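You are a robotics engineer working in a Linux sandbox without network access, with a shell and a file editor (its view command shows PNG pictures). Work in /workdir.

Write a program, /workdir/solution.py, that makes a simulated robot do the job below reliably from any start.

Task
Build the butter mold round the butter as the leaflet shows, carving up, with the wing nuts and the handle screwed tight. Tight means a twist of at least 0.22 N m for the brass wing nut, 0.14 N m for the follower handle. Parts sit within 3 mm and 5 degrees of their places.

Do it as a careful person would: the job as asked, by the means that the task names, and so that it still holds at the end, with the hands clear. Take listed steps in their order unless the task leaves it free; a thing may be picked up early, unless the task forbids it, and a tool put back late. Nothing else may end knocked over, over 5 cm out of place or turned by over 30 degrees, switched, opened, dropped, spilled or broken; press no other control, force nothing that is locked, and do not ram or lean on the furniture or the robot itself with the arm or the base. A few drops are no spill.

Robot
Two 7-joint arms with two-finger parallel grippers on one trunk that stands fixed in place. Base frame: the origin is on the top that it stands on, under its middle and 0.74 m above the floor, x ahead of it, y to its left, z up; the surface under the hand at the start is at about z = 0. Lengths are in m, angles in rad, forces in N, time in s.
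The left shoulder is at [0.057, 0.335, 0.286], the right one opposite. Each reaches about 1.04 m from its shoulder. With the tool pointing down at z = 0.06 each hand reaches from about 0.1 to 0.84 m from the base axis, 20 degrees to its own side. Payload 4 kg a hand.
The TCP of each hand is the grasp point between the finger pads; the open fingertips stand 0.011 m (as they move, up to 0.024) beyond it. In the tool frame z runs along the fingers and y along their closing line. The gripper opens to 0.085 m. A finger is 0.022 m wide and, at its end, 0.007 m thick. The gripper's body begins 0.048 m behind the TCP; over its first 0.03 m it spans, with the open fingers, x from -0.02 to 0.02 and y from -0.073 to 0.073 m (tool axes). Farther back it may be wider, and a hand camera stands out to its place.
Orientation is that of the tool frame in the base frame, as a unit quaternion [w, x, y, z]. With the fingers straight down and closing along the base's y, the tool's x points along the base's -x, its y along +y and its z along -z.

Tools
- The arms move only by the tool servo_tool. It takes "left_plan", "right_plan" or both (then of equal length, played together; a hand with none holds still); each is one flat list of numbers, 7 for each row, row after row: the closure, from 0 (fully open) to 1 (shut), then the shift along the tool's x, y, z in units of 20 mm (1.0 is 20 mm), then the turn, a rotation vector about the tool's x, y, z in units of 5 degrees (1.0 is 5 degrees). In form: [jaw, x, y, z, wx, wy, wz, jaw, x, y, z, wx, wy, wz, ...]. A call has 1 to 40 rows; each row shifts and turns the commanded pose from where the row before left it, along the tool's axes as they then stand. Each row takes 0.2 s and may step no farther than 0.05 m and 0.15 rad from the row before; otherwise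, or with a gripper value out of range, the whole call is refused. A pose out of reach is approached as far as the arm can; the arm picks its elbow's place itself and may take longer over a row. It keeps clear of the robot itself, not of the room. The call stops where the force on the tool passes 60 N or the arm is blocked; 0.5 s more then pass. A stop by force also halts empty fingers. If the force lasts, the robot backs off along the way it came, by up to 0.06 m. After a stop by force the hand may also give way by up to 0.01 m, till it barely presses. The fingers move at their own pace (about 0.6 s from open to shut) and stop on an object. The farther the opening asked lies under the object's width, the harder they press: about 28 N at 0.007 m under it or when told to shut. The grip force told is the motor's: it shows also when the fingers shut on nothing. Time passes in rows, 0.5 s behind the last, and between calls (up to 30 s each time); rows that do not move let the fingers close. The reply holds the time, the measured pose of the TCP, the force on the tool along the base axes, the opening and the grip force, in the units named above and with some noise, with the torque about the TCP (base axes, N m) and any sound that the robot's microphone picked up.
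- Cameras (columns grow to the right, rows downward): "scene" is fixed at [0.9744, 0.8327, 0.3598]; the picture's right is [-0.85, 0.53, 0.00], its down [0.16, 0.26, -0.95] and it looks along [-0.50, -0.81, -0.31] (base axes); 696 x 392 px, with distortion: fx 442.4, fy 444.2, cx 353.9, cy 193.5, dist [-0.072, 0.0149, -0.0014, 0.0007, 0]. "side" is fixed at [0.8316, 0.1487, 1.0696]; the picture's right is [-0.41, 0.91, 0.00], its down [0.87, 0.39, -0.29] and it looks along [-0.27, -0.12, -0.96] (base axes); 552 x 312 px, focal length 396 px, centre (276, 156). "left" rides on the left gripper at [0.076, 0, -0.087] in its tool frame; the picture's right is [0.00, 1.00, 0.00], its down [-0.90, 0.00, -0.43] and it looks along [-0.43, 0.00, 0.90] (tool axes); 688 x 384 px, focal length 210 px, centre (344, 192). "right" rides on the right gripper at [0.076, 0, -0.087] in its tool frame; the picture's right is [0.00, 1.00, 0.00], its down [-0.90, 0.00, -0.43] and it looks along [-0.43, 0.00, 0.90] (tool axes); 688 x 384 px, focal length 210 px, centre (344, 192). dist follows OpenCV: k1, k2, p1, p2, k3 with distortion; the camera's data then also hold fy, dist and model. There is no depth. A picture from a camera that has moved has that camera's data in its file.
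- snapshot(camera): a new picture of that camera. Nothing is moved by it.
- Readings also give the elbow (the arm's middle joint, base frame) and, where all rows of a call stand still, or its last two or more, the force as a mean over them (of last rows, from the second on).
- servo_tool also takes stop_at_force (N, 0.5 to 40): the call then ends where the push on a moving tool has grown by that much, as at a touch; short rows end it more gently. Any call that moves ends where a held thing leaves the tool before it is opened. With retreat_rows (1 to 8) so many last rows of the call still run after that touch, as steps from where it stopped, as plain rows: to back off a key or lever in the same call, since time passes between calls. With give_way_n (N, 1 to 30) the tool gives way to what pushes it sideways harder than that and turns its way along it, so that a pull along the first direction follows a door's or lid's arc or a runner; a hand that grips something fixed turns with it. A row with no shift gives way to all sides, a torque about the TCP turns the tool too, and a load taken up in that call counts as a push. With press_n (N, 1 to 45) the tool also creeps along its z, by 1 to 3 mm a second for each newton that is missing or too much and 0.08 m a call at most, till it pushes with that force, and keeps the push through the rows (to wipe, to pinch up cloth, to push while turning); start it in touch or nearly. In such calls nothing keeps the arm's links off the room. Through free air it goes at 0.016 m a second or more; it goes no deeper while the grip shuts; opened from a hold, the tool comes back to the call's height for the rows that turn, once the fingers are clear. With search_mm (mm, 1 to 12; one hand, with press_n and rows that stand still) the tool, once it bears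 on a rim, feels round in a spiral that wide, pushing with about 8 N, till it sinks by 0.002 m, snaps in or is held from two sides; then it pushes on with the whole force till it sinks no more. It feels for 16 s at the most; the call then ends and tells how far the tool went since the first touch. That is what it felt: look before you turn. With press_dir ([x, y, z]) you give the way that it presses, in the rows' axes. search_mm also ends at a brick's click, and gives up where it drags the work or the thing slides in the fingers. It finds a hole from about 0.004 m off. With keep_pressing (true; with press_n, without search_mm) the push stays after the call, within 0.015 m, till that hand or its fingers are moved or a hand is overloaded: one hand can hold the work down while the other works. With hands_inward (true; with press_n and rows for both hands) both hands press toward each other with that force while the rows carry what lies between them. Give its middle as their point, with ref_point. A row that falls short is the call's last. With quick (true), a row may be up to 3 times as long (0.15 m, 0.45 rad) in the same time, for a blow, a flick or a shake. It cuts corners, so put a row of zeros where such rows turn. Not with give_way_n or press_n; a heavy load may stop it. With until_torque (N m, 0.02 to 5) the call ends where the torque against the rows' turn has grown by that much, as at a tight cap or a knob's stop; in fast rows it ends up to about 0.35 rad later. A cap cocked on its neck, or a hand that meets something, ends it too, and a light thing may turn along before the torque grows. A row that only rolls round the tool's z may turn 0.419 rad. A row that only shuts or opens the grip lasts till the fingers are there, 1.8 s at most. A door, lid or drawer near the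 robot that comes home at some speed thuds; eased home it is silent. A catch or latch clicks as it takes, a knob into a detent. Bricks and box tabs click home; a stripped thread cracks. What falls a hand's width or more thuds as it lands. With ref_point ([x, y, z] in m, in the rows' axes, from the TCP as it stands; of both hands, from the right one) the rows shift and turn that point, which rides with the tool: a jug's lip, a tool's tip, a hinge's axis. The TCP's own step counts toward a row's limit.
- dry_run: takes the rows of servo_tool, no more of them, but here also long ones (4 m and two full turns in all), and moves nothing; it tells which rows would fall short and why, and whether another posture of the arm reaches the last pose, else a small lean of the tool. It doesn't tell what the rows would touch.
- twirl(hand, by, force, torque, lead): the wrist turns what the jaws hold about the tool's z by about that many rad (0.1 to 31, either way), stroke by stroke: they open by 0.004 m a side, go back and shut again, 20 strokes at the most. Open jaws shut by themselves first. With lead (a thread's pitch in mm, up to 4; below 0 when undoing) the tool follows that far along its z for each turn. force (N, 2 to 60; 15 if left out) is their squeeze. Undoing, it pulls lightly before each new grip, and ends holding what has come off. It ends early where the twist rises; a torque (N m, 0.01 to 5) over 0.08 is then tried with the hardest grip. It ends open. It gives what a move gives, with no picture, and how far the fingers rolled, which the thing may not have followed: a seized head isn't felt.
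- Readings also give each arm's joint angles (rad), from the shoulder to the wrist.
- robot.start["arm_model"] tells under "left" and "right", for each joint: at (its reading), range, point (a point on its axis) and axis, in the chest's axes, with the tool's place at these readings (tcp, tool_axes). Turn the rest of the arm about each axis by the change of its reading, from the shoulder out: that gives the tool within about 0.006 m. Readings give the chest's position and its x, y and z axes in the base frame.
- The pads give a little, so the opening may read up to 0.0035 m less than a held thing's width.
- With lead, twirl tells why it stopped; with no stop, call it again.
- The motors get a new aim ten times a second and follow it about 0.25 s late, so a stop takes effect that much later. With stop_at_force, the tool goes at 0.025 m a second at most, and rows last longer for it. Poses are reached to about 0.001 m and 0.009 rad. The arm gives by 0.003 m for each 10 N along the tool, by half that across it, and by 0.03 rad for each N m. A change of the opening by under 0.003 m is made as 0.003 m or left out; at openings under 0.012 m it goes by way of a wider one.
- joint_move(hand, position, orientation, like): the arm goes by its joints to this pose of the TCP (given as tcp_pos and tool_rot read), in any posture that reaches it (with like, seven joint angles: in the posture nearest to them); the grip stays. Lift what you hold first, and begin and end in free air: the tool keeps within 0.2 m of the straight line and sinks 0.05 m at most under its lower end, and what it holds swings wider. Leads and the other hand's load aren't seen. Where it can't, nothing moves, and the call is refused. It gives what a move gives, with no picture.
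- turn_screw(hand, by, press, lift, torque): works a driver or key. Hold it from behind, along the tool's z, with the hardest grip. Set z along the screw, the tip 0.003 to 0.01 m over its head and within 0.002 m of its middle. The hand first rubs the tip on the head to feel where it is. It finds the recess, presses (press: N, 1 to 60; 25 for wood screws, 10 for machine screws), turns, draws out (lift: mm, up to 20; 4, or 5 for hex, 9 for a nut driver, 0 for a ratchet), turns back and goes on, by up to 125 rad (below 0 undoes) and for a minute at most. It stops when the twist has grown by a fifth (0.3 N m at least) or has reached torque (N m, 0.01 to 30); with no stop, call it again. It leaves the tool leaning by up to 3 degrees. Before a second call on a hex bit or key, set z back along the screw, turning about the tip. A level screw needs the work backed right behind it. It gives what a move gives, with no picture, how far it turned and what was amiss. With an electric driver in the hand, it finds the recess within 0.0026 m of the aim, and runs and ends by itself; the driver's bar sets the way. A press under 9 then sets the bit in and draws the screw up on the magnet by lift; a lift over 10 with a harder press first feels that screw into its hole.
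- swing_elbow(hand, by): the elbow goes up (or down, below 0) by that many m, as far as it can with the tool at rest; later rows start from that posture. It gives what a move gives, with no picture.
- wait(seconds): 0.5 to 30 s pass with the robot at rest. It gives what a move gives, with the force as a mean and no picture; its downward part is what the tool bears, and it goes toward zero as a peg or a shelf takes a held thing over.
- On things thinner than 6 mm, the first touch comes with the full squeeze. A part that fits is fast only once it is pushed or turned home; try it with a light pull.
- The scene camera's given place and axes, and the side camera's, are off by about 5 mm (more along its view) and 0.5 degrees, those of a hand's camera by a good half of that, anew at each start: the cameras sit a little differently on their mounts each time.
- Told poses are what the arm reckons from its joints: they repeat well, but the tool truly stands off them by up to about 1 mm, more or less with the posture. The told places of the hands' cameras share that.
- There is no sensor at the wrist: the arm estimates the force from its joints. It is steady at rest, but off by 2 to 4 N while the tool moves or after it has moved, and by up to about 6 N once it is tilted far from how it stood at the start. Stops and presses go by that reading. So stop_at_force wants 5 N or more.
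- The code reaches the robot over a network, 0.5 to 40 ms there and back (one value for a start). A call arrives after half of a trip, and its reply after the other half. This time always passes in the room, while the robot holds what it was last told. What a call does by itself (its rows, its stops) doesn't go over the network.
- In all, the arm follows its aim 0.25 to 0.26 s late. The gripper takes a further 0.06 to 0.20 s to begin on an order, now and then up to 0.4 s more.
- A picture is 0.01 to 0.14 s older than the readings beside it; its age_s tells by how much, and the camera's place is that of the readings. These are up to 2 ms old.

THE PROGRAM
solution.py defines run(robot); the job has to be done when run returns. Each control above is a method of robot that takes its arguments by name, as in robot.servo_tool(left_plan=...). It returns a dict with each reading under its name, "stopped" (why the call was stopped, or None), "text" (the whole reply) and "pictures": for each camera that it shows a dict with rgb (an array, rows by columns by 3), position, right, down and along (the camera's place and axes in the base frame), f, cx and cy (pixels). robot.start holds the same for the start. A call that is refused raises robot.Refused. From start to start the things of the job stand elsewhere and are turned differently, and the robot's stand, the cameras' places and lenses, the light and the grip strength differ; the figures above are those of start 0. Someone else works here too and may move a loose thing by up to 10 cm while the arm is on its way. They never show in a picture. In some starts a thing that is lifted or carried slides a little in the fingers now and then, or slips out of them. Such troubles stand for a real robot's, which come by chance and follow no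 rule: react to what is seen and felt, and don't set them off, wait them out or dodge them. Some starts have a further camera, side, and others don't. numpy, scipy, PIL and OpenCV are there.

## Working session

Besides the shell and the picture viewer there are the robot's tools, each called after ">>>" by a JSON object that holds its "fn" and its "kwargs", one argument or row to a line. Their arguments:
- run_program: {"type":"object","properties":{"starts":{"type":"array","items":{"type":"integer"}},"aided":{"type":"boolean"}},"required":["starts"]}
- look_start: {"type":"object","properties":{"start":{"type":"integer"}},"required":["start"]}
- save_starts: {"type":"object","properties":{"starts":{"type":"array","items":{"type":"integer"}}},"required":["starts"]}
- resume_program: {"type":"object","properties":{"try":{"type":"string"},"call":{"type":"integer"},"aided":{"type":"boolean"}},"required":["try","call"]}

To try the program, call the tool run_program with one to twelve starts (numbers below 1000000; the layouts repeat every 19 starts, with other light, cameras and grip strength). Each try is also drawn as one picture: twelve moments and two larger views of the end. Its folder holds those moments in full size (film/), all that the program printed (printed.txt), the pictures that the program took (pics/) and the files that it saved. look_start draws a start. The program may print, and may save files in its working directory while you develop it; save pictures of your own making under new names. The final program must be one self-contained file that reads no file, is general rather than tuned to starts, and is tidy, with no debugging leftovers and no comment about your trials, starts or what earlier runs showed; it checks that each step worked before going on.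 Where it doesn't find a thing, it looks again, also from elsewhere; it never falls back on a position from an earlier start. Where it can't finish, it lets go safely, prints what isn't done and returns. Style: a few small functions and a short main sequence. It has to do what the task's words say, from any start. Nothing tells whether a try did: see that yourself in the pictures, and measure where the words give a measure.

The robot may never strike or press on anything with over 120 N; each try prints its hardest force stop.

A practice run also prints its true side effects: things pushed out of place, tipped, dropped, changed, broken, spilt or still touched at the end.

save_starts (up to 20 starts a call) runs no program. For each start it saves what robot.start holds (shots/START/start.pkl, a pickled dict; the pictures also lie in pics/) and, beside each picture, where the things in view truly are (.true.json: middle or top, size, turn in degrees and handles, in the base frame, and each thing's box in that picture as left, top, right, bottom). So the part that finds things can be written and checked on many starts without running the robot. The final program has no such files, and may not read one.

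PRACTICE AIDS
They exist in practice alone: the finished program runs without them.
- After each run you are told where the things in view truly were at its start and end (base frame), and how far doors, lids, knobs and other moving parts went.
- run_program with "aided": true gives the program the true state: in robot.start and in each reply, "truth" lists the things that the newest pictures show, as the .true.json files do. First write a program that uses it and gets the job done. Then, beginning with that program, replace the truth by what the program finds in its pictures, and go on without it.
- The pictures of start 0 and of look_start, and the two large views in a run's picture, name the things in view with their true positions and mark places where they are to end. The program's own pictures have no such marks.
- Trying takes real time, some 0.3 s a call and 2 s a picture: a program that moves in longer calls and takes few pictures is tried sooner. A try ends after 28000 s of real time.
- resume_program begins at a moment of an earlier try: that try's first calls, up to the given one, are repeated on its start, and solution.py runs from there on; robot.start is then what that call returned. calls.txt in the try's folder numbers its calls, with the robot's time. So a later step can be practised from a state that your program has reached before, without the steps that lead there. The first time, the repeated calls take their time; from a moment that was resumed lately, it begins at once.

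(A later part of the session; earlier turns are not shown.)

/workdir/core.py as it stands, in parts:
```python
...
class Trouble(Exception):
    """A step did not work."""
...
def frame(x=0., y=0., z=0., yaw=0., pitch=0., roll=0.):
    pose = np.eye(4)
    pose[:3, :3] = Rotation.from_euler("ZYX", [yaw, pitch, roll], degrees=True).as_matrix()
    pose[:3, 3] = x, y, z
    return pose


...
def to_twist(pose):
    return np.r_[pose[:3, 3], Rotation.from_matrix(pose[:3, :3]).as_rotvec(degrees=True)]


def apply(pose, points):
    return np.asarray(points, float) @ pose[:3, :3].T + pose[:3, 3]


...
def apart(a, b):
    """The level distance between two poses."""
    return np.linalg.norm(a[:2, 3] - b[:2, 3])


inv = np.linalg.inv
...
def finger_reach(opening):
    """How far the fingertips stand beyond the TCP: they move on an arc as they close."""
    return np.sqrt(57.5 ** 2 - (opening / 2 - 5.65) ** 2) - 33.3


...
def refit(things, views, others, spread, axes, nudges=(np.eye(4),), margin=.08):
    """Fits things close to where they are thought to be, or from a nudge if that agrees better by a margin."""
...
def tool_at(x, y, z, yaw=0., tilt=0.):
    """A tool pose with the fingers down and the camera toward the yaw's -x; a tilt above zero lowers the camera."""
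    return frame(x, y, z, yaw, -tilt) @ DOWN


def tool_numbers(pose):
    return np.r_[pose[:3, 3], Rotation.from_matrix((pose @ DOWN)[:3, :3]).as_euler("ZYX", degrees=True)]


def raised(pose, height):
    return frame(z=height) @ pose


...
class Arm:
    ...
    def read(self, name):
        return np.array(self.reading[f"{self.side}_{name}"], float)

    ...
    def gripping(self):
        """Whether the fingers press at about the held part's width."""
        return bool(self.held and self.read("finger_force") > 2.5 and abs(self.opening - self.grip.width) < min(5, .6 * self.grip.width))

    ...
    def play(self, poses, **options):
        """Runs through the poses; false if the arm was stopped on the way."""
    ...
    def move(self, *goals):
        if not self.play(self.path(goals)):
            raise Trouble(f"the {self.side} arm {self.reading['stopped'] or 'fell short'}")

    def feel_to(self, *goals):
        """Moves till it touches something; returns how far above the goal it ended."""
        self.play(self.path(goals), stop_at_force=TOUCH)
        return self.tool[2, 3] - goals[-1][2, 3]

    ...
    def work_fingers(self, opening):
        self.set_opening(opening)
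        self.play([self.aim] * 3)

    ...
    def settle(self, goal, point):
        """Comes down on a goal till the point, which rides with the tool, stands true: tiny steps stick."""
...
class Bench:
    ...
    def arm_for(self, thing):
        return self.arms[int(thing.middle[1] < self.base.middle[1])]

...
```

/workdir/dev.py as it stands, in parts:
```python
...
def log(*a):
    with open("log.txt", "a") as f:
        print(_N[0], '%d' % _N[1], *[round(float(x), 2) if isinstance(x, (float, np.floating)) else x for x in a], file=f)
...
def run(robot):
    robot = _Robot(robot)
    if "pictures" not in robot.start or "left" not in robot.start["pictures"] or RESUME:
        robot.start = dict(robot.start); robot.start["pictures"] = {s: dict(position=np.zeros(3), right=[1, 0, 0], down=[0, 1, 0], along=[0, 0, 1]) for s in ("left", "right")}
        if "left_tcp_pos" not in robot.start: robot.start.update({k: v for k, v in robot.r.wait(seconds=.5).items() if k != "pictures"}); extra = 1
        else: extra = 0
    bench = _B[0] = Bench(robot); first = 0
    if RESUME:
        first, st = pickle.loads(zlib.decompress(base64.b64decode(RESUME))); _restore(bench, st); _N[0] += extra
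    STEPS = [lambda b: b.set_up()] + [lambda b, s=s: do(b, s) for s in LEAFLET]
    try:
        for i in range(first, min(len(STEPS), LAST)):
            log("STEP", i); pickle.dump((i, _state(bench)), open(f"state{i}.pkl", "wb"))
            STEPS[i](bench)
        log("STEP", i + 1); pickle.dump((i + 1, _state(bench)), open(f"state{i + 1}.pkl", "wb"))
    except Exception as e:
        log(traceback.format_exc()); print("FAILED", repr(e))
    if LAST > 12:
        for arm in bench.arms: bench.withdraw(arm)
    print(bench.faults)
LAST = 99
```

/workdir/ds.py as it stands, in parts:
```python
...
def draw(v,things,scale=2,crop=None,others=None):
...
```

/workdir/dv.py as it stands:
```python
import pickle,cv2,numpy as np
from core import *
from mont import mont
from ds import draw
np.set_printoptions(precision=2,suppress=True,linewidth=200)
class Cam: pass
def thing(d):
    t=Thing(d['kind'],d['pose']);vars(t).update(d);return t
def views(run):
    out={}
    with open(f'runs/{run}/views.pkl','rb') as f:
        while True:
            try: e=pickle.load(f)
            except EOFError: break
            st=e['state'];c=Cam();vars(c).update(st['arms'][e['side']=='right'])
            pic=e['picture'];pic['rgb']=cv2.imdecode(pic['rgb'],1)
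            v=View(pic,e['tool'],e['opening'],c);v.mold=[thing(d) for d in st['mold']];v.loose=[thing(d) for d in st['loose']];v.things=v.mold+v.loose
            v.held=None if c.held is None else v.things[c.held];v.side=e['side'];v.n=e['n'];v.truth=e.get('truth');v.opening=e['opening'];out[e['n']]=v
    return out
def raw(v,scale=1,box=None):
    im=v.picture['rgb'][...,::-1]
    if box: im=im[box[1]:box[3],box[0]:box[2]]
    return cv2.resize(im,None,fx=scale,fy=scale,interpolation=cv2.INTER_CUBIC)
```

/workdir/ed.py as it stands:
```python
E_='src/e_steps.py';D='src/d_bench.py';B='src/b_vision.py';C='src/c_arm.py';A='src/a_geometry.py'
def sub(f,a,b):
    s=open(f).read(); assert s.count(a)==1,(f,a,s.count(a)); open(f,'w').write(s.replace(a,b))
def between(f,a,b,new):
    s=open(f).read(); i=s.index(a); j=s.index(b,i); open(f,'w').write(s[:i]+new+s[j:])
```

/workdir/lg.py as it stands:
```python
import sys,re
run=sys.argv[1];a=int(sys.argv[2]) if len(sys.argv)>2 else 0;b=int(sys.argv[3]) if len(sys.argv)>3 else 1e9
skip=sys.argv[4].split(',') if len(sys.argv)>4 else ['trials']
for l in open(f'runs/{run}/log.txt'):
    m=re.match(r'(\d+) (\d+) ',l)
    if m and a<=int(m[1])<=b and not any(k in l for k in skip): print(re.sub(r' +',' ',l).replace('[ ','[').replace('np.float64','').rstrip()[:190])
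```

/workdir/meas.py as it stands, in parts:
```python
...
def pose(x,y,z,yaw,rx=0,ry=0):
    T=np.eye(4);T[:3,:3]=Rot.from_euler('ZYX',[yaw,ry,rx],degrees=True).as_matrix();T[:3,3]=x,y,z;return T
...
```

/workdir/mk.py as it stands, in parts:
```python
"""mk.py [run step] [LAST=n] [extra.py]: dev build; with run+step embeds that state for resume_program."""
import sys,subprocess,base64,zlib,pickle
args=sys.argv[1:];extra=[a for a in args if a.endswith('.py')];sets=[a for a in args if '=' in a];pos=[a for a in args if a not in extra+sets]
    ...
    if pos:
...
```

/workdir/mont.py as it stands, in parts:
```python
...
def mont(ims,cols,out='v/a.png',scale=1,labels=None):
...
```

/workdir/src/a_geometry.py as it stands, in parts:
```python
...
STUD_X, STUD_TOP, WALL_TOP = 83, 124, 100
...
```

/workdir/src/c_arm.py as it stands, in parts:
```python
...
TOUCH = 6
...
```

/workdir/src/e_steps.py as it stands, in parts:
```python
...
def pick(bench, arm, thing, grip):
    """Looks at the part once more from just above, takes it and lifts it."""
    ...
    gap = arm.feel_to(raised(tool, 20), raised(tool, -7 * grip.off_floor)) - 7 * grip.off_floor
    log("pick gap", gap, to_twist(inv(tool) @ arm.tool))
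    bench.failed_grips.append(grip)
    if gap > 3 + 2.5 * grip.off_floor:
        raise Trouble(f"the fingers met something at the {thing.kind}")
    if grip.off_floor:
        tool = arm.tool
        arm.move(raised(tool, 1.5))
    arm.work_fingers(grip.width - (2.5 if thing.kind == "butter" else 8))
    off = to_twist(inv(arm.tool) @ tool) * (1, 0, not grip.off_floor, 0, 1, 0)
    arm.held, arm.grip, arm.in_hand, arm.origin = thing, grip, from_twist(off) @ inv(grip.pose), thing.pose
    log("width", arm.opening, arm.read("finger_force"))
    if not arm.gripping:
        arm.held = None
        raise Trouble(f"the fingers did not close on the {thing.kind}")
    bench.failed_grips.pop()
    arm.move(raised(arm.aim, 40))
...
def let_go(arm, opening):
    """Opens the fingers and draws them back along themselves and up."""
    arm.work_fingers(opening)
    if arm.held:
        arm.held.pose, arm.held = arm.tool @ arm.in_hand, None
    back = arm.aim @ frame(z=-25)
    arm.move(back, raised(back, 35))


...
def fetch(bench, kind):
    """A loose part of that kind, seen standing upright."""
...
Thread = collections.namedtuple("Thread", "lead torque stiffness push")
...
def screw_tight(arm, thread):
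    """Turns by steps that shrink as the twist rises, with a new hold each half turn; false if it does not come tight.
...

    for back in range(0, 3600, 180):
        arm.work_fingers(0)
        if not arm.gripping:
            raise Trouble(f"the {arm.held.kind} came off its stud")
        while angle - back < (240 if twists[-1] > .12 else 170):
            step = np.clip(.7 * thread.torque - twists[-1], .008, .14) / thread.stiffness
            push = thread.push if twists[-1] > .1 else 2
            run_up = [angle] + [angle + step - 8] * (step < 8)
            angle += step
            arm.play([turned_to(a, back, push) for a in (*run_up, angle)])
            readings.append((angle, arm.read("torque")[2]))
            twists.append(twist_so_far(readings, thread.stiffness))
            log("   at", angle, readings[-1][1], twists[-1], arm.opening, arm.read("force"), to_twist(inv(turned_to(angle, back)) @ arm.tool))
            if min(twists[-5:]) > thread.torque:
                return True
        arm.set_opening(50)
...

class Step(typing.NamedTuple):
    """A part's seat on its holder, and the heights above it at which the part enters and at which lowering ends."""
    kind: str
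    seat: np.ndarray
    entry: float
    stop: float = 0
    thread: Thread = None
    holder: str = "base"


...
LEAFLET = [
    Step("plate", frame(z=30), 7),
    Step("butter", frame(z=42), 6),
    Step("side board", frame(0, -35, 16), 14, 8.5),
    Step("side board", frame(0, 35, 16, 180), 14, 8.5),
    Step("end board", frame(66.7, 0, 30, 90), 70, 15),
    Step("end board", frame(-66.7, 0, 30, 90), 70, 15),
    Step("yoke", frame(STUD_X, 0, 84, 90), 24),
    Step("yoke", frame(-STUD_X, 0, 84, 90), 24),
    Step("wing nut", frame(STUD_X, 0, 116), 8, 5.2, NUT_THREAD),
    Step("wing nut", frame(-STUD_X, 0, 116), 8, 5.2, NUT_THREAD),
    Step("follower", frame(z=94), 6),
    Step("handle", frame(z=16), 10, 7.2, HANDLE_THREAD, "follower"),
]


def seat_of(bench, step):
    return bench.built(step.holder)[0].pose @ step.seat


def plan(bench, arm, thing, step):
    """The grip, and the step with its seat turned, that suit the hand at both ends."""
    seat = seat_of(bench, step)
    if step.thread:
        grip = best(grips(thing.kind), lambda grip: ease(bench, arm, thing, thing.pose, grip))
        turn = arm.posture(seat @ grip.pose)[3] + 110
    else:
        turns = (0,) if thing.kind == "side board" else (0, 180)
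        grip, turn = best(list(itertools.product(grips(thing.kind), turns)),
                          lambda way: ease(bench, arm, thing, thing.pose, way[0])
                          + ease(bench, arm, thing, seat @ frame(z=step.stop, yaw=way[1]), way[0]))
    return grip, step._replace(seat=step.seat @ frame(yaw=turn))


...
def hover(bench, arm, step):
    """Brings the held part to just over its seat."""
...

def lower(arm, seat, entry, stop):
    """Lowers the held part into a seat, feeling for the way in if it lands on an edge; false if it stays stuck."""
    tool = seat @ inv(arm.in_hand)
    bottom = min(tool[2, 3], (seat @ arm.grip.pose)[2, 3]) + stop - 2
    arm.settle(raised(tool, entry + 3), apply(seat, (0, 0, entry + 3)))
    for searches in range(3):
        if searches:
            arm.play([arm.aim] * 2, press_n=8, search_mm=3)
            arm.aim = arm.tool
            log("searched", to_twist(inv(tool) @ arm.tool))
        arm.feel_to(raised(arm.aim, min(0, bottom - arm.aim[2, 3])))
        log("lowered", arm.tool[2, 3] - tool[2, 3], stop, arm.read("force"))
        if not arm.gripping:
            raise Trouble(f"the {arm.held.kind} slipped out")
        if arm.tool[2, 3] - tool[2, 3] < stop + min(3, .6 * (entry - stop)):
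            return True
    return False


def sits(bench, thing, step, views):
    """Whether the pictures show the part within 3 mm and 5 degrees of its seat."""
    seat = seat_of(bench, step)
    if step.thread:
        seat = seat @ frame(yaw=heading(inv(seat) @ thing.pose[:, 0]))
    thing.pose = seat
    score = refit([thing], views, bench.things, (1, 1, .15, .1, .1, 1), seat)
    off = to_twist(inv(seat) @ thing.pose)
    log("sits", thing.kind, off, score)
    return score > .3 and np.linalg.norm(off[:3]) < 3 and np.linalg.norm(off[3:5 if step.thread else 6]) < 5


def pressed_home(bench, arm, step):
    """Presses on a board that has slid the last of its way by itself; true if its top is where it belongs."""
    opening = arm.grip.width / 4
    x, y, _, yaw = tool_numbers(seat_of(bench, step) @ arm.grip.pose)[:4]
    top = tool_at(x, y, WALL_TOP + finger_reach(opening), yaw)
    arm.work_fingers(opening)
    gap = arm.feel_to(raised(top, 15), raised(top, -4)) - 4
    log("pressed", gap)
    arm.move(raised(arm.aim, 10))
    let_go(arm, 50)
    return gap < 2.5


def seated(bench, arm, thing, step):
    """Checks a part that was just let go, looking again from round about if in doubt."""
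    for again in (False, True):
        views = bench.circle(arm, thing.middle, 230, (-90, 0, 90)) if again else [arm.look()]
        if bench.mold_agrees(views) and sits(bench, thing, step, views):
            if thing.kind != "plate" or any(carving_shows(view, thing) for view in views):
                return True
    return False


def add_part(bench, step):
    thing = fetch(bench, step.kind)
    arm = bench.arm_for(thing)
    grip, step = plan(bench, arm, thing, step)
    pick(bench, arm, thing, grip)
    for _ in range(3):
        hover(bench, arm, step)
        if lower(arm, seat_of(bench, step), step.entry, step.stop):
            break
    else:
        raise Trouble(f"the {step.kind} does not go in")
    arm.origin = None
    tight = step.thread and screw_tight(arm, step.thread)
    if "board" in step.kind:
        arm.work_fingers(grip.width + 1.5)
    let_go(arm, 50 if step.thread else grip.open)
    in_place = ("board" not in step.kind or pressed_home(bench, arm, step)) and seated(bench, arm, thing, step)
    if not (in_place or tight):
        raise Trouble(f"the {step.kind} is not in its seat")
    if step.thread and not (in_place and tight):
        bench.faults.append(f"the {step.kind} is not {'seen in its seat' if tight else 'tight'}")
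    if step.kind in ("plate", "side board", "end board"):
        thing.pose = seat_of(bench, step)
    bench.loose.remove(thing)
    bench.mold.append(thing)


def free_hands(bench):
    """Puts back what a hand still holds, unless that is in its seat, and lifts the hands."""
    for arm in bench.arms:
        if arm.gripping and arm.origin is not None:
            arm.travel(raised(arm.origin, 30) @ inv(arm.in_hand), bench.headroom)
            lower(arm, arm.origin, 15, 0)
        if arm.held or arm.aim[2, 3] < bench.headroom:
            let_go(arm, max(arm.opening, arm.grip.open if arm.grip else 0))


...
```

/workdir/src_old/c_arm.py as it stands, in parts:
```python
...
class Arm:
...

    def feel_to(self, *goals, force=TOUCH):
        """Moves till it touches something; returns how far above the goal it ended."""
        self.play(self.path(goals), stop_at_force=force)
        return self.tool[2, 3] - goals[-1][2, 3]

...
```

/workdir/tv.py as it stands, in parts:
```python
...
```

```bash
cd /workdir && python tv.py 020_start18 169 600 butter,plate; python lg.py 017_start18 77 110 found,trials,best | cut -c1-130; python - <<'E'
from dv import *
V=views('020_start18')
ims=[]
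for n in (197,300):
    v=V[n];bt=[t for t in v.mold if t.kind=='butter'][0]
    print(to_twist(inv(v.mold[0].pose)@bt.pose))
W=views('017_start18')
for n in (94,97,105):
    v=W[n];bt=v.held or [t for t in v.loose if t.kind=='butter'][0]
    ims.append(draw(v,[bt],2,None,v.things)[:,200:1200])
mont(ims,3,scale=.6)
E
```

```text
172 [426, 45] 170.0 ('butter block', [429, 48, 68], [-2.4, -3.5, 68.0], -10.0, 0) ('carved plate', [427, 45, 36], [-1.0, -0.2, 36.0], 170.0, 0)
510 [427, 45] 170.0 ('butter block', [429, 47, 68], [-1.6, -2.3, 68.0], -10.0, 0) ('carved plate', [427, 45, 36], [0.0, 0.0, 36.0], 169.0, 0)
77 162 mold [0.19 0. -0.26 -0. 0. -0.04] 0.94
77 162 sits plate [-1.04 0.21 -0.03 -0. 0.01 -0.35] 0.89
77 162 carving 0.62
77 162 STEP 2
87 185 pick butter [574.9 -358.53 3.69 -0.04 0.1 104.08] [0.64 -0.17 -0.42 -0. 0.04 0.03] 0.95
89 188 pick gap -0.97 [-0.68 -0.36 0.97 0.06 -0.24 0.12]
90 190 width 50.8 5.2
94 195 held [-0.61 0.05 2.28 -0. 0.27 0.02] 0.8 50.8
94 195 mold [-1.06 0.25 0.21 -0. -0. 0.12] 0.87
97 201 held [-0.14 0.07 0.74 -0. 0.2 0.01] 0.87 50.8
97 201 mold [0.36 -0.3 0.29 0. 0. -0.08] 0.84
101 207 lowered -3.54 0 [-0.3 1. -2.5]
105 210 mold [-0.4 0.03 -0.09 -0. -0. -0.02] 0.83
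105 210 sits butter [-1.13 0.17 -0.91 0.04 0.5 0.22] 0.94
105 210 STEP 3
[-1.13  0.17 41.09  0.04  0.5   0.22]
[-1.13  0.17 41.09  0.04  0.5   0.22]
```

View /workdir/v/a.png

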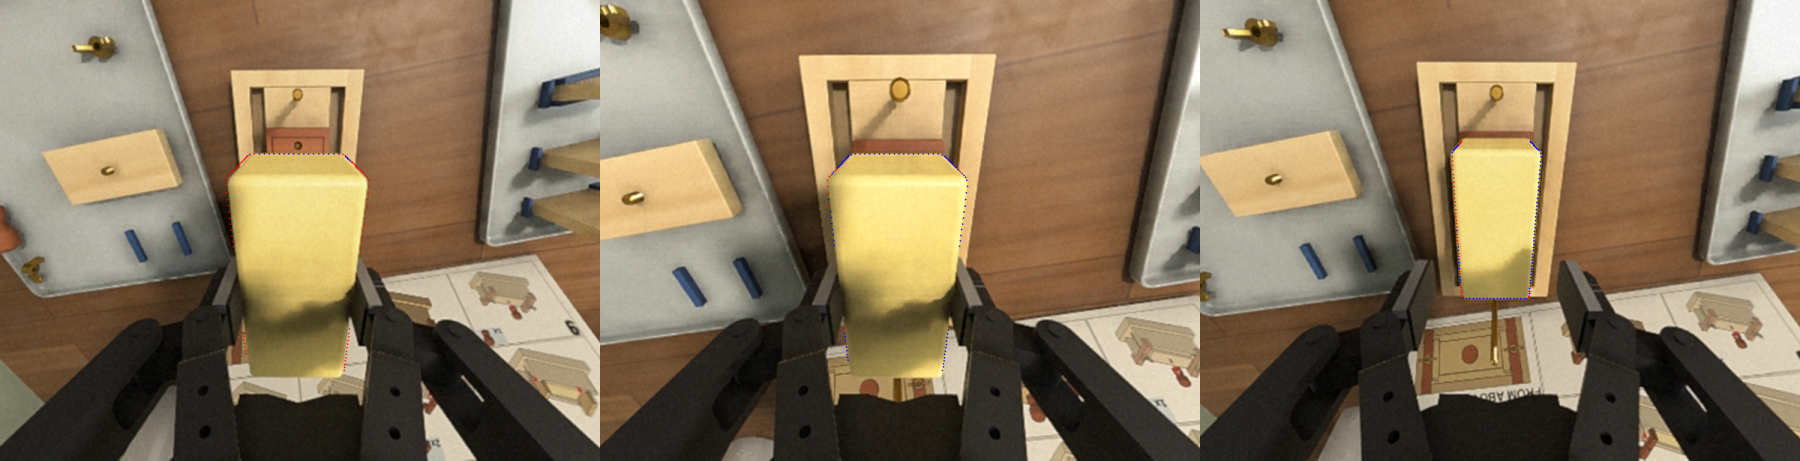

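```bash
cd /workdir && python - <<'E'
from dv import *
ims=[]
for run in ('017_start18','008_start1'):
  W=views(run)
  for n,v in W.items():
    bs=[t for t in v.mold if t.kind=='butter']
    if not bs or n>300: continue
    if apart(v.tool,v.mold[0].pose)>130: continue
    b=bs[0]
    others=v.things
    s0=refit(v.mold,[v],others,(2,2,.3,.02,.02,2),v.mold[0].pose)
    b.pose=v.mold[0].pose@frame(z=41.5)
    s=refit([b],[v],others,(1,1,.15,.1,.1,1),b.pose,[frame(),frame(y=2.5),frame(y=-2.5)])
    print(run,n,v.held.kind if v.held else '-',to_twist(inv(v.mold[0].pose)@b.pose),round(s,2))
    if run[:3]=='017' and n in (124,137,156,169): ims.append(raw(v,2,(244,20,444,300)))
mont(ims,4)
E
```

```text
017_start18 121 side board [-1.36  0.07 41.49 -0.   -0.    0.27] 0.89
017_start18 124 side board [-1.07  1.57 41.49  0.01 -0.   -0.06] 0.86
017_start18 137 - [-1.54 -0.24 41.51 -0.02 -0.   -0.16] 0.92
017_start18 153 side board [-1.18  0.94 41.48 -0.01  0.    0.33] 0.95
017_start18 156 side board [-1.05  0.17 41.46 -0.03  0.    0.23] 0.95
017_start18 169 - [-2.13 -0.41 41.88  0.3  -0.03  1.7 ] 0.65
017_start18 185 end board [-0.99 -3.31 40.74  0.    0.03 -0.07] 0.9
017_start18 188 end board [-0.87 -1.15 41.48  0.01 -0.    0.28] 0.72
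017_start18 199 - [-0.96 -3.17 41.28 -0.06  0.12  0.08] 0.87
017_start18 215 end board [-1.98 -3.5  41.66  0.06 -0.    0.3 ] 0.95
017_start18 218 end board [-1.26 -3.11 41.65  0.01 -0.01  0.05] 0.8
017_start18 229 - [-2.38 -3.23 42.05 -0.01 -0.01 -0.04] 0.93
017_start18 246 yoke [-2.87 -2.48 40.97  0.05  0.05 -0.57] 0.84
017_start18 254 - [-2.16 -1.62 41.55  0.01 -0.    0.19] 0.67
017_start18 270 yoke [-3.03 -1.75 41.72  0.01 -0.09 -0.08] 0.89
017_start18 278 - [-2.86 -1.34 41.6  -0.02 -0.08 -0.4 ] 0.89
017_start18 294 wing nut [ 1.76 -2.39 41.47  0.02  0.   -0.01] 0.68
008_start1 93 - [ 1.15  1.88 41.46 -0.02 -0.02  0.48] 0.89
008_start1 105 side board [ 1.62 -0.16 41.51 -0.01  0.01  0.03] 0.7
008_start1 114 - [ 1.54  1.19 42.06 -0.31  0.08  0.5 ] 0.68
008_start1 126 side board [ 1.49  1.84 41.48 -0.01  0.    0.64] 0.97
008_start1 136 - [ 1.49  0.36 40.32 -1.19 -0.29  0.35] 0.98
008_start1 148 end board [ 1.44  1.81 40.88  0.02 -0.2   0.26] 0.74
008_start1 157 - [ 2.28  1.71 41.08  0.03 -0.12  0.81] 0.7
008_start1 169 end board [ 0.15  1.46 39.68  0.    0.05  0.17] 0.62
008_start1 179 - [ 1.72 -0.27 41.51  0.    0.01  0.35] 0.49
008_start1 192 yoke [-1.66  0.16 42.75 -0.03  0.07  0.4 ] 0.76
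008_start1 199 - [ 1.14  0.69 41.49 -0.    0.    0.36] 0.84
008_start1 211 yoke [ 0.93  1.2  41.52 -0.01  0.    0.21] 0.68
008_start1 220 - [ 1.21  1.37 41.51 -0.01  0.01 -0.19] 0.82
```

View /workdir/v/a.png

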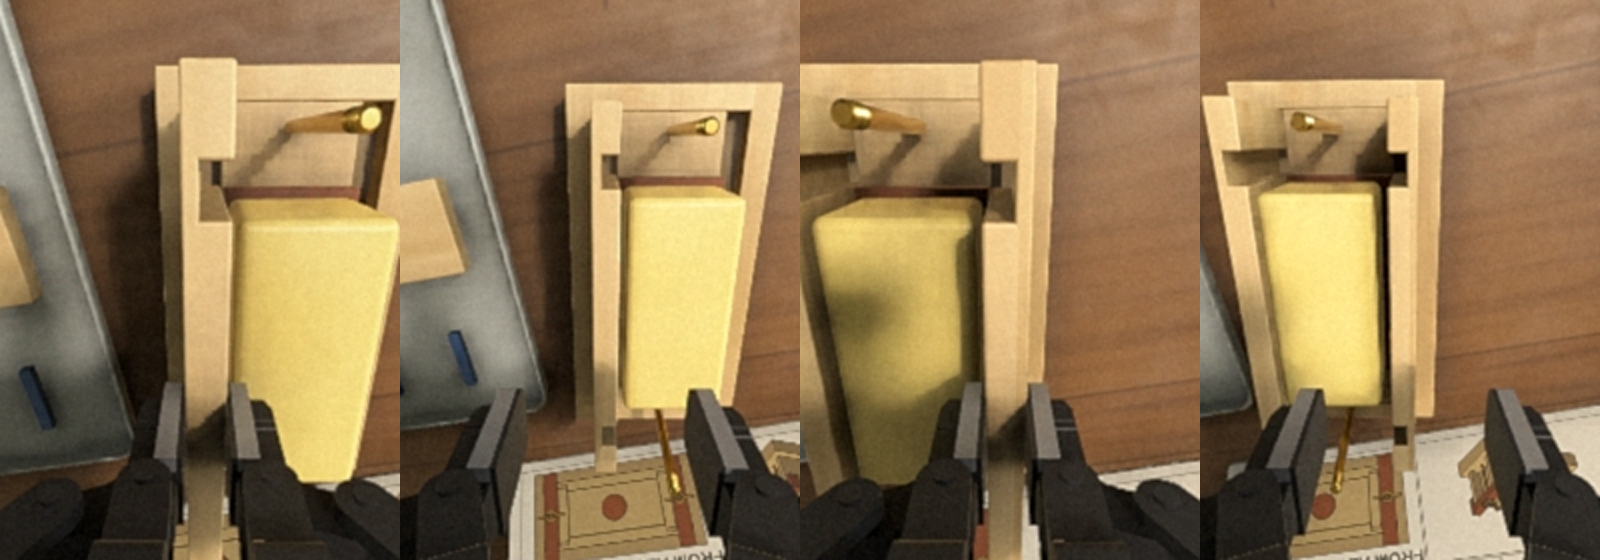

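```bash
cd /workdir && grep "lowered" runs/017_start18/log.txt | head -4; python - <<'E'
from ed import *
between(E_,'class Step(','def seat_of','''class Step(typing.NamedTuple):
    """A part's seat on its holder, and heights above that: where the part enters, is surely in, and is lowered to."""
    kind: str
    seat: np.ndarray
    entry: float
    inside: float = 3
    stop: float = -2
    thread: Thread = None
    holder: str = "base"


NUT_THREAD = Thread(lead=1, torque=.32, stiffness=.0062, push=4)
HANDLE_THREAD = Thread(lead=2, torque=.22, stiffness=.013, push=2)
LEAFLET = [
    Step("plate", frame(z=30), 7),
    Step("butter", frame(z=42), 6),
    Step("side board", frame(0, -35, 16), 14, 11.3, 8.5),
    Step("side board", frame(0, 35, 16, 180), 14, 11.3, 8.5),
    Step("end board", frame(66.7, 0, 30, 90), 70, 18, 14),
    Step("end board", frame(-66.7, 0, 30, 90), 70, 18, 14),
    Step("yoke", frame(STUD_X, 0, 84, 90), 24),
    Step("yoke", frame(-STUD_X, 0, 84, 90), 24),
    Step("wing nut", frame(STUD_X, 0, 116), 8, 6.9, 3.2, NUT_THREAD),
    Step("wing nut", frame(-STUD_X, 0, 116), 8, 6.9, 3.2, NUT_THREAD),
    Step("follower", frame(z=94), 6),
    Step("handle", frame(z=16), 10, 8.9, 5.2, HANDLE_THREAD, "follower"),
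]


''')
sub(E_,'seat @ frame(z=step.stop, yaw=way[1])','seat @ frame(z=max(0, step.stop), yaw=way[1])')
between(E_,'def lower(','def sits','''def lower(arm, seat, step):
    """Lowers the held part into a seat, feeling for the way in if it lands on an edge; false if it stays stuck."""
    tool = seat @ inv(arm.in_hand)
    bottom = (seat @ arm.grip.pose)[2, 3] + step.stop
    arm.settle(raised(tool, step.entry + 3), apply(seat, (0, 0, step.entry + 3)))
    for searches in range(3):
        if searches:
            arm.play([arm.aim] * 2, press_n=8, search_mm=3)
            arm.aim = arm.tool
            log("searched", to_twist(inv(tool) @ arm.tool))
        arm.feel_to(raised(arm.aim, min(0, bottom - arm.tool[2, 3])))
        log("lowered", arm.tool[2, 3] - tool[2, 3], arm.tool[2, 3] - bottom, arm.read("force"))
        if not arm.gripping:
            raise Trouble(f"the {arm.held.kind} slipped out")
        if arm.tool[2, 3] < max(tool[2, 3], bottom - step.stop) + step.inside:
            return True
    return False


''')
sub(E_,'''(1, 1, .15, .1, .1, 1), seat)''','''(1, 1, .15, .1, .1, 1), seat, [frame(x) for x in (0, 3, -3)])''')
between(E_,'def pressed_home','def seated','''def pressed_home(bench, arm, step, shove):
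    """Presses on a board, and shoves it along itself by its top; true if that top is as low as it should be."""
    seat, opening = seat_of(bench, step), arm.grip.width / 2.2
    x, y, _, yaw = tool_numbers(seat @ arm.grip.pose)[:4]
    top = tool_at(x, y, WALL_TOP + finger_reach(opening), yaw)
    arm.work_fingers(opening if step.kind == "end board" else 0)
    gap = arm.feel_to(raised(top, 15), raised(top, -4)) - 4
    log("pressed", gap, shove)
    if shove:
        arm.move(raised(arm.aim, -2.5), frame(*1.2 * shove * seat[:3, 0]) @ raised(arm.aim, -2.5))
    arm.move(raised(arm.aim, 10))
    let_go(arm, 50)
    return gap < 2.5


''')
between(E_,'def add_part','def free_hands','''def board_seated(bench, arm, thing, step):
    """A board slides the last of its way by itself, and an end board has play to either side."""
    off = 0
    for _ in range(4):
        if not pressed_home(bench, arm, step, -off):
            return False
        in_place = seated(bench, arm, thing, step)
        off = (inv(seat_of(bench, step)) @ thing.pose)[0, 3]
        if not 1.4 < abs(off) < 6 or step.kind == "side board":
            break
    return in_place


def add_part(bench, step):
    thing = fetch(bench, step.kind)
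    arm = bench.arm_for(thing)
    grip, step = plan(bench, arm, thing, step)
    pick(bench, arm, thing, grip)
    for _ in range(3):
        hover(bench, arm, step)
        if lower(arm, seat_of(bench, step), step):
            break
    else:
        raise Trouble(f"the {step.kind} does not go in")
    arm.origin = None
    tight = step.thread and screw_tight(arm, step.thread)
    if "board" in step.kind:
        arm.work_fingers(grip.width + 1.5)
    let_go(arm, 50 if step.thread else grip.open)
    in_place = (board_seated if "board" in step.kind else seated)(bench, arm, thing, step)
    if not (in_place or tight):
        raise Trouble(f"the {step.kind} is not in its seat")
    if step.thread and not (in_place and tight):
        bench.faults.append(f"the {step.kind} is not {'seen in its seat' if tight else 'tight'}")
    if step.kind in ("plate", "side board"):
        thing.pose = seat_of(bench, step)
    bench.loose.remove(thing)
    bench.mold.append(thing)


''')
sub(E_,'lower(arm, arm.origin, 15, 0)','lower(arm, arm.origin, Step(arm.held.kind, arm.origin, 15))')
sub(E_,'''    seat, opening = seat_of(bench, step), arm.grip.width / 2.2
''','''    seat, opening = seat_of(bench, step), max(0, arm.grip.width - 35)
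''')
sub(E_,'arm.work_fingers(opening if step.kind == "end board" else 0)','arm.work_fingers(opening)')
E
python mk.py
```

```text
73 159 lowered -0.32 0 [-1.2 -0.1  0.9]
101 207 lowered -3.54 0 [-0.3  1.  -2.5]
128 251 lowered 7.38 8.5 [ 0.5  0.7 -0.5]
160 303 lowered 6.01 8.5 [ 0.  -0.4 -1.3]
1391 lines
```

>>> {"fn": "run_program", "kwargs": {
  "starts": [2,10],
  "aided": true
}}

```text
start 2: the program ran to its end; ended at 618 s after 304 calls; force stops 0; side effects: none; picture: runs/022_start2/film.png
truly, at the start (base frame, m): mold base middle [0.428, -0.068, 0.062], turned 25.0 degrees; carved plate middle [0.385, 0.175, 0.018], turned 90.0 degrees; butter block middle [0.586, -0.36, 0.03], turned 86.0 degrees; side board middle [0.386, -0.346, 0.046], turned 86.0 degrees; end board middle [0.497, -0.414, 0.039], turned 86.0 degrees; yoke middle [0.407, 0.322, 0.02], turned -65.0 degrees; side board middle [0.441, -0.35, 0.046], turned 86.0 degrees; end board middle [0.505, -0.294, 0.039], turned 86.0 degrees; yoke middle [0.534, 0.391, 0.018], turned 41.0 degrees; follower board middle [0.48, 0.175, 0.025], turned 90.0 degrees; brass wing nut middle [0.58, 0.145, 0.014], turned 90.0 degrees; brass wing nut middle [0.542, 0.261, 0.012], turned 77.0 degrees; follower handle middle [0.4, 0.446, 0.015], turned -36.0 degrees; butter mold leaflet middle [0.193, -0.062, 0.133], turned 89.0 degrees; enamel tray middle [0.496, -0.354, 0.01], turned 86.0 degrees; enamel tray middle [0.485, 0.23, 0.008], turned 90.0 degrees
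truly, at the end (base frame, m): mold base middle [0.429, -0.067, 0.062], turned 25.0 degrees; carved plate middle [0.428, -0.066, 0.036], turned -155.0 degrees; butter block middle [0.425, -0.055, 0.068], turned -155.0 degrees; side board middle [0.444, -0.098, 0.058], turned 25.0 degrees; end board middle [0.496, -0.415, 0.039], turned 86.0 degrees; yoke middle [0.407, 0.322, 0.02], turned -65.0 degrees; side board middle [0.44, -0.349, 0.046], turned 85.0 degrees; end board middle [0.505, -0.295, 0.039], turned 86.0 degrees; yoke middle [0.534, 0.391, 0.018], turned 41.0 degrees; follower board middle [0.48, 0.175, 0.025], turned 90.0 degrees; brass wing nut middle [0.58, 0.145, 0.014], turned 90.0 degrees; brass wing nut middle [0.543, 0.263, 0.011], turned 77.0 degrees; follower handle middle [0.4, 0.446, 0.015], turned -36.0 degrees; enamel tray middle [0.496, -0.354, 0.01], turned 86.0 degrees; enamel tray middle [0.485, 0.23, 0.008], turned 90.0 degrees; yellow t-shirt middle [0.163, -0.537, 0.034], its own corners (two of the hem, then the upper outer ends) [[0.163, -0.467, 0.002], [0.163, -0.524, 0.001], [0.069, -0.565, 0.001], [0.245, -0.477, 0.005]], the middle of its top edge [0.158, -0.628, 0.002], 21% lying open
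Setback: the way to the side board's seat is not clear.
Setback: the way to the side board's seat is not clear.
Setback: the way to the side board's seat is not clear.
Setback: the way to the side board's seat is not clear.
Setback: the way to the side board's seat is not clear.
FAILED Trouble('the side board could not be added')
[]

start 10: the program crashed; ended at 632 s after 344 calls; force stops 0; side effects: none; picture: runs/022_start10/film.png
truly, at the start (base frame, m): mold base middle [0.431, -0.039, 0.062], turned -152.0 degrees; carved plate middle [0.392, 0.174, 0.018], turned 90.0 degrees; butter block middle [0.58, -0.377, 0.03], turned -93.0 degrees; side board middle [0.379, -0.344, 0.046], turned 89.0 degrees; end board middle [0.493, -0.406, 0.039], turned 89.0 degrees; yoke middle [0.545, 0.243, 0.02], turned -3.0 degrees; side board middle [0.434, -0.345, 0.046], turned 89.0 degrees; end board middle [0.495, -0.286, 0.039], turned 89.0 degrees; yoke middle [0.513, 0.381, 0.018], turned -179.0 degrees; follower board middle [0.487, 0.174, 0.025], turned 90.0 degrees; brass wing nut middle [0.587, 0.144, 0.014], turned 90.0 degrees; brass wing nut middle [0.441, 0.28, 0.012], turned 153.0 degrees; follower handle middle [0.404, 0.394, 0.015], turned 170.0 degrees; enamel tray middle [0.492, 0.229, 0.008], turned 90.0 degrees; butter mold leaflet middle [0.182, -0.065, 0.133], turned 90.0 degrees; enamel tray middle [0.489, -0.346, 0.01], turned 89.0 degrees
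truly, at the end (base frame, m): mold base middle [0.487, 0.318, 0.082], turned -139.0 degrees; carved plate middle [0.488, 0.317, 0.056], turned -139.0 degrees; butter block middle [0.491, 0.319, 0.088], turned 40.0 degrees; side board middle [0.465, 0.345, 0.076], turned -139.0 degrees; end board middle [0.435, 0.279, 0.087], turned 131.0 degrees; yoke middle [0.551, 0.375, 0.116], turned 40.0 degrees; side board middle [0.511, 0.292, 0.079], turned 40.0 degrees; end board middle [0.537, 0.363, 0.082], turned 130.0 degrees; yoke middle [0.425, 0.268, 0.123], turned -139.0 degrees; follower board middle [0.492, 0.203, 0.026], turned 86.0 degrees; brass wing nut middle [0.55, 0.377, 0.147], turned 163.0 degrees; brass wing nut middle [0.436, 0.281, 0.011], turned 152.0 degrees; follower handle middle [0.404, 0.394, 0.015], turned 170.0 degrees; enamel tray middle [0.489, -0.346, 0.01], turned 89.0 degrees; enamel tray middle [0.492, 0.23, 0.008], turned 90.0 degrees; yellow t-shirt middle [0.163, -0.537, 0.034], its own corners (two of the hem, then the upper outer ends) [[0.163, -0.467, 0.002], [0.163, -0.524, 0.001], [0.069, -0.565, 0.001], [0.245, -0.477, 0.005]], the middle of its top edge [0.158, -0.628, 0.002], 21% lying open
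FAILED TypeError("can't multiply sequence by non-int of type 'numpy.bool'")
Traceback (most recent call last):
  File "solution.py", line 1389, in run
    for arm in bench.arms: bench.withdraw(arm)
                           ~~~~~~~~~~~~~~^^^^^
  File "solution.py", line 796, in withdraw
    arm.travel(rest, self.headroom)
    ~~~~~~~~~~^^^^^^^^^^^^^^^^^^^^^
  File "solution.py", line 710, in travel
    self.move(*over, goal)
    ~~~~~~~~~^^^^^^^^^^^^^
  File "solution.py", line 686, in move
    raise Trouble(f"the {self.side} arm {self.reading['stopped'] or 'fell short'}")
<run_path>.Trouble: the left arm stopped in row 16 (left hand): the held thing left the tool; the commanded pose is now the measured one
```

```bash
cd /workdir && python lg.py 022_start2 51 190 found,trials,best | cut -c1-110; python tv.py 022_start2 60 190 butter,plate;  python lg.py 022_start10 60 400 found,trials,best,mold,"  at" | cut -c1-110
```

```text
51 90 calibrated [2.52 1.73 -1.24 0.01 -0.31 -0.19] [428.56 -68.37 -0.5 0.01 -0.01 25.24] [(0.93), (0.95), (0.
51 90 STEP 1
60 140 pick plate [384.87 174.8 11.58 -0.05 0.01 90.03] [-0.01 0.28 -0.27 0. 0.03 -0.09] 0.88
62 143 pick gap 0.12 [0.42 -0.33 -0.12 0.13 -0.36 -0.05]
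63 145 width 55.9 20.7
67 151 held [-0.33 0.04 0.27 -0. -0.15 -0.02] 0.73 55.9
67 151 mold [-0.65 0.2 0.55 -0.01 0.01 -0.04] 0.95
70 158 held [0.16 0.13 -0.34 -0. -0.05 -0.03] 0.82 55.9
70 158 mold [-1.27 -0.36 -0.57 -0.08 0.02 0.06] 0.81
73 163 lowered -0.19 1.95 [1. 1. 1.5]
77 166 mold [0.82 0.29 0.14 0.08 -0.02 0.03] 0.88
77 166 sits plate [-0.15 0.66 -0. -0. 0.01 0.51] 0.85
77 166 carving 0.63
77 166 STEP 2
87 189 pick butter [585.8 -360.4 1.79 0.2 0.21 85.92] [0.96 -0.01 -2.33 0.18 -0.02 0.19] 0.97
89 193 pick gap 0.03 [0.33 -0.89 -0.04 0.02 -0.08 -0.19]
90 194 width 51.2 3.8
94 200 held [-0.33 -0.03 0.57 0. -0.04 -0.06] 0.6 50.8
94 200 mold [1.28 -0.73 0.37 -0. 0. 0.18] 0.95
97 207 held [0.01 -0.02 0.38 0. -0.02 -0.05] 0.71 50.8
97 207 mold [0.07 0.26 0. -0. -0. -0.07] 0.91
101 212 lowered -3.25 -0.27 [-1.2 0. 1.7]
105 215 mold [0. 0.09 0.1 -0. -0. -0.08] 0.91
105 215 sits butter [-0.37 0.14 -1.31 0.02 0.37 0.27] 0.98
105 215 STEP 3
114 231 pick side board [386.39 -346.41 3.85 0.01 0. 86.08] [0.18 0.29 0.01 -0. 0. 0.14] 0.95
116 235 pick gap -0.05 [-0.35 0.42 0.05 0.47 -0.18 -0.44]
117 236 width 12.1 16.2
121 241 held [0.05 0.08 0.38 -0. -0.12 0.03] 0.67 12.1
121 241 mold [-0.22 -0.49 -0.08 0.01 -0. 0.06] 0.91
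124 248 held [0.05 -0.12 -0.08 0. 0.07 -0.07] 0.92 12.1
124 248 mold [0. 0.27 0.02 -0. 0. -0.02] 0.86
128 254 lowered 11.42 3.07 [0.2 -0.3 0.2]
129 272 searched [1.98 0.34 3.47 0.82 -0.38 -0.33]
130 272 lowered -3.48 -11.83 [-4.7 0. 11. ]
135 281 pressed -0.22 0
140 285 mold [0.73 -0. -0. 0. -0. -0.13] 0.66
140 285 sits side board [0.55 0.18 0. 0. 0. 0.14] 0.91
140 285 STEP 4
149 305 pick side board [441.4 -350.44 3.83 -0. 0.05 86.01] [-0.03 0.16 -0.03 -0.01 0.02 0.03] 0.89
151 309 pick gap -0.03 [-0.49 -0.11 0.03 0.19 -0.04 -0.1 ]
152 310 width 12.1 18.1
156 317 held [-0.01 -0.02 0.21 0. -0.12 -0.06] 0.82 12.1
156 317 mold [0.68 0.65 -0.03 0. 0. 0.11] 0.76
160 324 held [-0.55 -0.07 0.37 0.01 -0.02 -0.04] 0.66 12.1
160 324 mold [-0.01 -0.23 -0.05 -0. -0. 0.01] 0.73
164 331 held [-0.98 -0.04 -0.54 0.01 -0.1 -0.01] 0.61 12.1
164 331 mold [-0.14 0.24 -0.03 -0. 0. -0. ] 0.73
165 336 SETBACK the way to the side board's seat is not clear
170 345 lowered 2.85 4.97 [-1.6 1.4 2.3]
181 364 pick side board [441.14 -354.15 7.5 -0.15 -0.03 85.74] [-0.05 -0.09 0.01 -0.02 0.01 0.17] 0.74
183 368 pick gap 0.1 [-0.62 -0.1 -0.1 -0.05 -0.32 -0.13]
184 369 width 12.1 14.2
188 376 held [-1.1 -0.44 6.15 0.09 5.17 -0.38] 0.78 12.1
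188 376 mold [0.32 -0.24 -0.09 -0. -0. -0.07] 0.74
60 [428, -68] 25.0
67 [428, -68] 25.0 ('carved plate', [430, -69, 146], [1.4, -1.8, 146.0], -154.0, 0)
70 [428, -68] 25.0 ('carved plate', [428, -67, 56], [0.4, 0.9, 56.0], -154.0, 0)
77 [428, -68] 25.0 ('carved plate', [428, -69, 36], [-0.4, -0.9, 36.0], -155.0, 0)
94 [428, -68] 25.0 ('butter block', [428, -68, 168], [0.0, -0.0, 168.0], -155.0, 0) ('carved plate', [428, -69, 36], [-0.4, -0.9, 36.0], -155.0, 0)
97 [428, -68] 25.0 ('butter block', [429, -68, 89], [0.9, -0.4, 89.0], -155.0, 0) ('carved plate', [428, -69, 36], [-0.4, -0.9, 36.0], -155.0, 0)
105 [428, -68] 25.0 ('butter block', [429, -68, 68], [0.9, -0.4, 68.0], -155.0, 0) ('carved plate', [428, -69, 36], [-0.4, -0.9, 36.0], -155.0, 0)
140 [429, -67] 25.0 ('butter block', [426, -57, 68], [1.5, 10.3, 68.0], -155.0, 0) ('carved plate', [428, -66, 36], [-0.5, 1.3, 36.0], -155.0, 0)
160 [429, -67] 25.0 ('butter block', [426, -56, 68], [1.9, 11.2, 68.0], -155.0, 0) ('carved plate', [428, -66, 36], [-0.5, 1.3, 36.0], -155.0, 0)
60 138 pick plate [392.17 175.07 11.86 -0.01 -0. 90.11] [0.37 -0.11 0.03 -0. -0.01 -0.1 ] 0.98
62 141 pick gap -0.14 [0.17 -0.66 0.14 0.08 -0.08 -0.21]
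63 143 width 56.1 21.9
67 149 held [-0.4 0.06 -0.08 -0. 0.01 -0. ] 0.79 56.1
70 156 held [0.19 0.04 -0.37 -0. 0.03 -0. ] 0.88 56.1
74 161 lowered -0.13 1.08 [-1.7 1.5 1.4]
78 165 sits plate [0.41 -0.59 -0. 0. 0.01 -0.17] 0.81
78 165 carving 0.64
78 165 STEP 2
88 188 pick butter [579.65 -376.41 2.14 -0.01 0.26 87.35] [1.07 -0.27 -1.95 0.1 0.16 0.3 ] 1.0
90 191 pick gap -0.22 [-0.35 0.11 0.22 0.24 -0.1 0.11]
91 192 width 51.3 3.3
95 199 held [-0.19 -0.15 0.94 -0. 0.12 -0.04] 0.9 50.7
98 205 held [-0.01 -0.03 0.57 0. 0.13 -0.04] 0.81 50.7
101 209 lowered -3.43 -0.05 [-0.9 0.7 -2.7]
105 212 sits butter [-0.27 0.27 -1.13 -0.02 0.36 0.19] 0.96
105 212 STEP 3
114 228 pick side board [433.79 -345.38 3.83 0. -0.02 89.44] [-0.36 0.13 -0. -0.03 -0.01 0.06] 0.9
116 232 pick gap -0.33 [0.01 0.53 0.33 0.26 0.07 -0.07]
117 233 width 11.9 16.9
121 238 held [-0.3 -0.02 0.22 0. 0.1 0. ] 0.61 11.9
124 245 held [0. -0.12 -0.17 0. 0.2 -0.06] 0.89 11.9
128 250 lowered 8.51 -0.48 [-0.4 1.2 -0.8]
133 259 pressed -0.02 0
138 263 sits side board [0.17 -0.19 0.01 0. -0. 0.06] 0.89
138 263 STEP 4
147 283 pick side board [379.28 -344.34 3.86 0. -0.01 89.38] [0.1 -0.29 0.02 -0.02 0. 0.01] 0.9
149 286 pick gap 0.05 [-0.15 0.27 -0.05 -0.09 0.25 0.03]
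150 288 width 11.9 18.4
154 294 held [0.14 -0.09 -0.03 0. 0.09 -0.06] 0.71 11.9
157 302 held [0. -0.06 -0.29 0. 0.09 -0.04] 0.88 11.9
161 307 lowered 8.28 -0.4 [-2.3 -0.1 -1.8]
166 316 pressed -0.22 0
171 320 sits side board [-0.25 0.16 0. 0. -0. 0.09] 0.88
171 320 STEP 5
180 337 pick end board [494.03 -285.64 3.78 0.04 0. 90.65] [0.47 0.6 -0.05 0.02 -0.01 1.55] 0.74
182 340 pick gap 0.07 [0.84 -0.36 -0.07 0.43 0.37 0.08]
183 342 width 64.9 21.5
187 347 held [-0.05 0.23 0.38 -0.11 1.68 0.19] 0.7 64.9
190 352 held [-0.11 -0.02 -0. 0. -0.32 0. ] 0.55 64.9
192 358 lowered 12.74 -0.81 [-1.2 -0.4 0.4]
197 367 pressed -0.03 0
202 371 sits end board [-1.47 -0.43 0.04 0.28 -0.01 -1.94] 0.89
204 378 pressed 0.07 1.47
210 383 sits end board [-0.72 -0.46 -0.01 0.02 -0.01 -0.78] 0.85
210 383 STEP 6
219 400 pick end board [492.72 -405.78 3.78 -0.01 -0.01 90.36] [0.2 0.67 -0.05 0.01 0. 0.89] 0.76
221 403 pick gap -0.13 [0.7 -0.17 0.13 -0.11 0.33 0.02]
222 405 width 64.9 21.0
226 410 held [-0.02 -0.09 -0.39 0.01 0.11 0.01] 0.63 64.9
229 415 held [0.19 -0.09 0.02 0.01 0.37 0.01] 0.65 64.9
233 423 lowered 14.4 0.21 [-1.1 -0.6 -0.1]
238 431 pressed 0.17 0
243 435 sits end board [0.5 -0.27 0. 0. 0.01 -0.33] 0.72
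243 435 STEP 7
285 526 pick yoke [612.66 287.83 3.02 0.56 -0.37 84.51] [1.49 -0.39 0.08 0.02 -0.62 -0.02] 0.87
287 529 pick gap -0.22 [0.39 0.09 0.22 -0.2 0.12 -0.06]
288 531 width 18.0 14.8
292 536 held [-0.29 0.17 0.09 0. 0.05 -0.01] 0.86 18.0
296 543 lowered -0.79 0.98 [-2.3 2.8 1.2]
300 547 sits yoke [-0.33 0.88 -0. -0. -0. -0.3 ] 0.84
300 547 STEP 8
309 567 pick yoke [512.73 382.38 2.17 -1.82 2.17 91.34] [1.06 -0.38 0.1 -0.24 1.19 0.23] 0.94
311 570 pick gap 0.27 [0.4 0.29 -0.25 -0.02 -0.19 0.06]
312 572 width 18.0 15.2
316 577 held [0.5 0.17 0.06 0. -0.18 0.01] 0.81 18.0
320 586 lowered -0.5 1.8 [-1.4 2. 1.6]
324 589 sits yoke [0.24 0.04 -0.01 -0. 0. 0.23] 0.67
324 589 STEP 9
333 609 pick wing nut [587.23 145.47 3.82 0.02 0. 89.64] [1.26 -0.53 -0.01 0. -0. 0.15] 0.77
335 613 pick gap -0.51 [-0.33 0.04 0.51 -0.07 -0.23 0.13]
336 614 width 4.1 18.6
340 622 held [0.01 -0.01 0.01 -0. 0. -0. ] 0.02 4.1
342 627 lowered 6.06 2.46 [-1. 0.5 1.1]
343 628 Traceback (most recent call last):
```

```bash
cd /workdir && python - <<'E'
from ed import *
between(E_,'def lower(','def sits','''def lower(arm, seat, step):
    """Lowers the held part into a seat, feeling for the way in if it lands on an edge; false if it stays stuck."""
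    tool = seat @ inv(arm.in_hand)
    bottom = (seat @ arm.grip.pose)[2, 3] + step.stop
    arm.settle(raised(tool, step.entry + 3), apply(seat, (0, 0, step.entry + 3)))
    for attempt in range(3):
        arm.feel_to(raised(arm.aim, min(0, bottom - arm.tool[2, 3])), force=TOUCH + 3 * attempt)
        height = arm.tool[2, 3] - max(tool[2, 3], bottom - step.stop)
        log("lowered", height, arm.tool[2, 3] - bottom, arm.read("force"))
        if not arm.gripping:
            raise Trouble(f"the {arm.held.kind} slipped out")
        if height < step.inside or attempt and step.thread:
            return True
        if height > step.entry - 1.5 and step.kind != "side board":  # Its fingers would follow it into the butter.
            arm.play([arm.aim] * 2, press_n=8, search_mm=3)
            arm.aim = arm.tool
            log("searched", to_twist(inv(tool) @ arm.tool))
    return False


''')
sub(C,'''    def feel_to(self, *goals):''','''    def feel_to(self, *goals, force=TOUCH):''')
sub(C,'stop_at_force=TOUCH)','stop_at_force=force)')
sub(C,'self.read("finger_force") > 2.5','self.read("finger_force") > 1.5')
sub(E_,'(2.5 if thing.kind == "butter"','(2.8 if thing.kind == "butter"')
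sub(E_,'run_up = [angle] + [angle + step - 8] * (step < 8)','run_up = [angle, angle + step - 8] if step < 8 else [angle]')
s=open('dev.py').read().replace('''    if LAST > 12:
''','''    if LAST > 12:
        free_hands(bench)
''');open('dev.py','w').write(s)
E
python mk.py 022_start10 9
```

```text
1393 lines
resume at call 324
```

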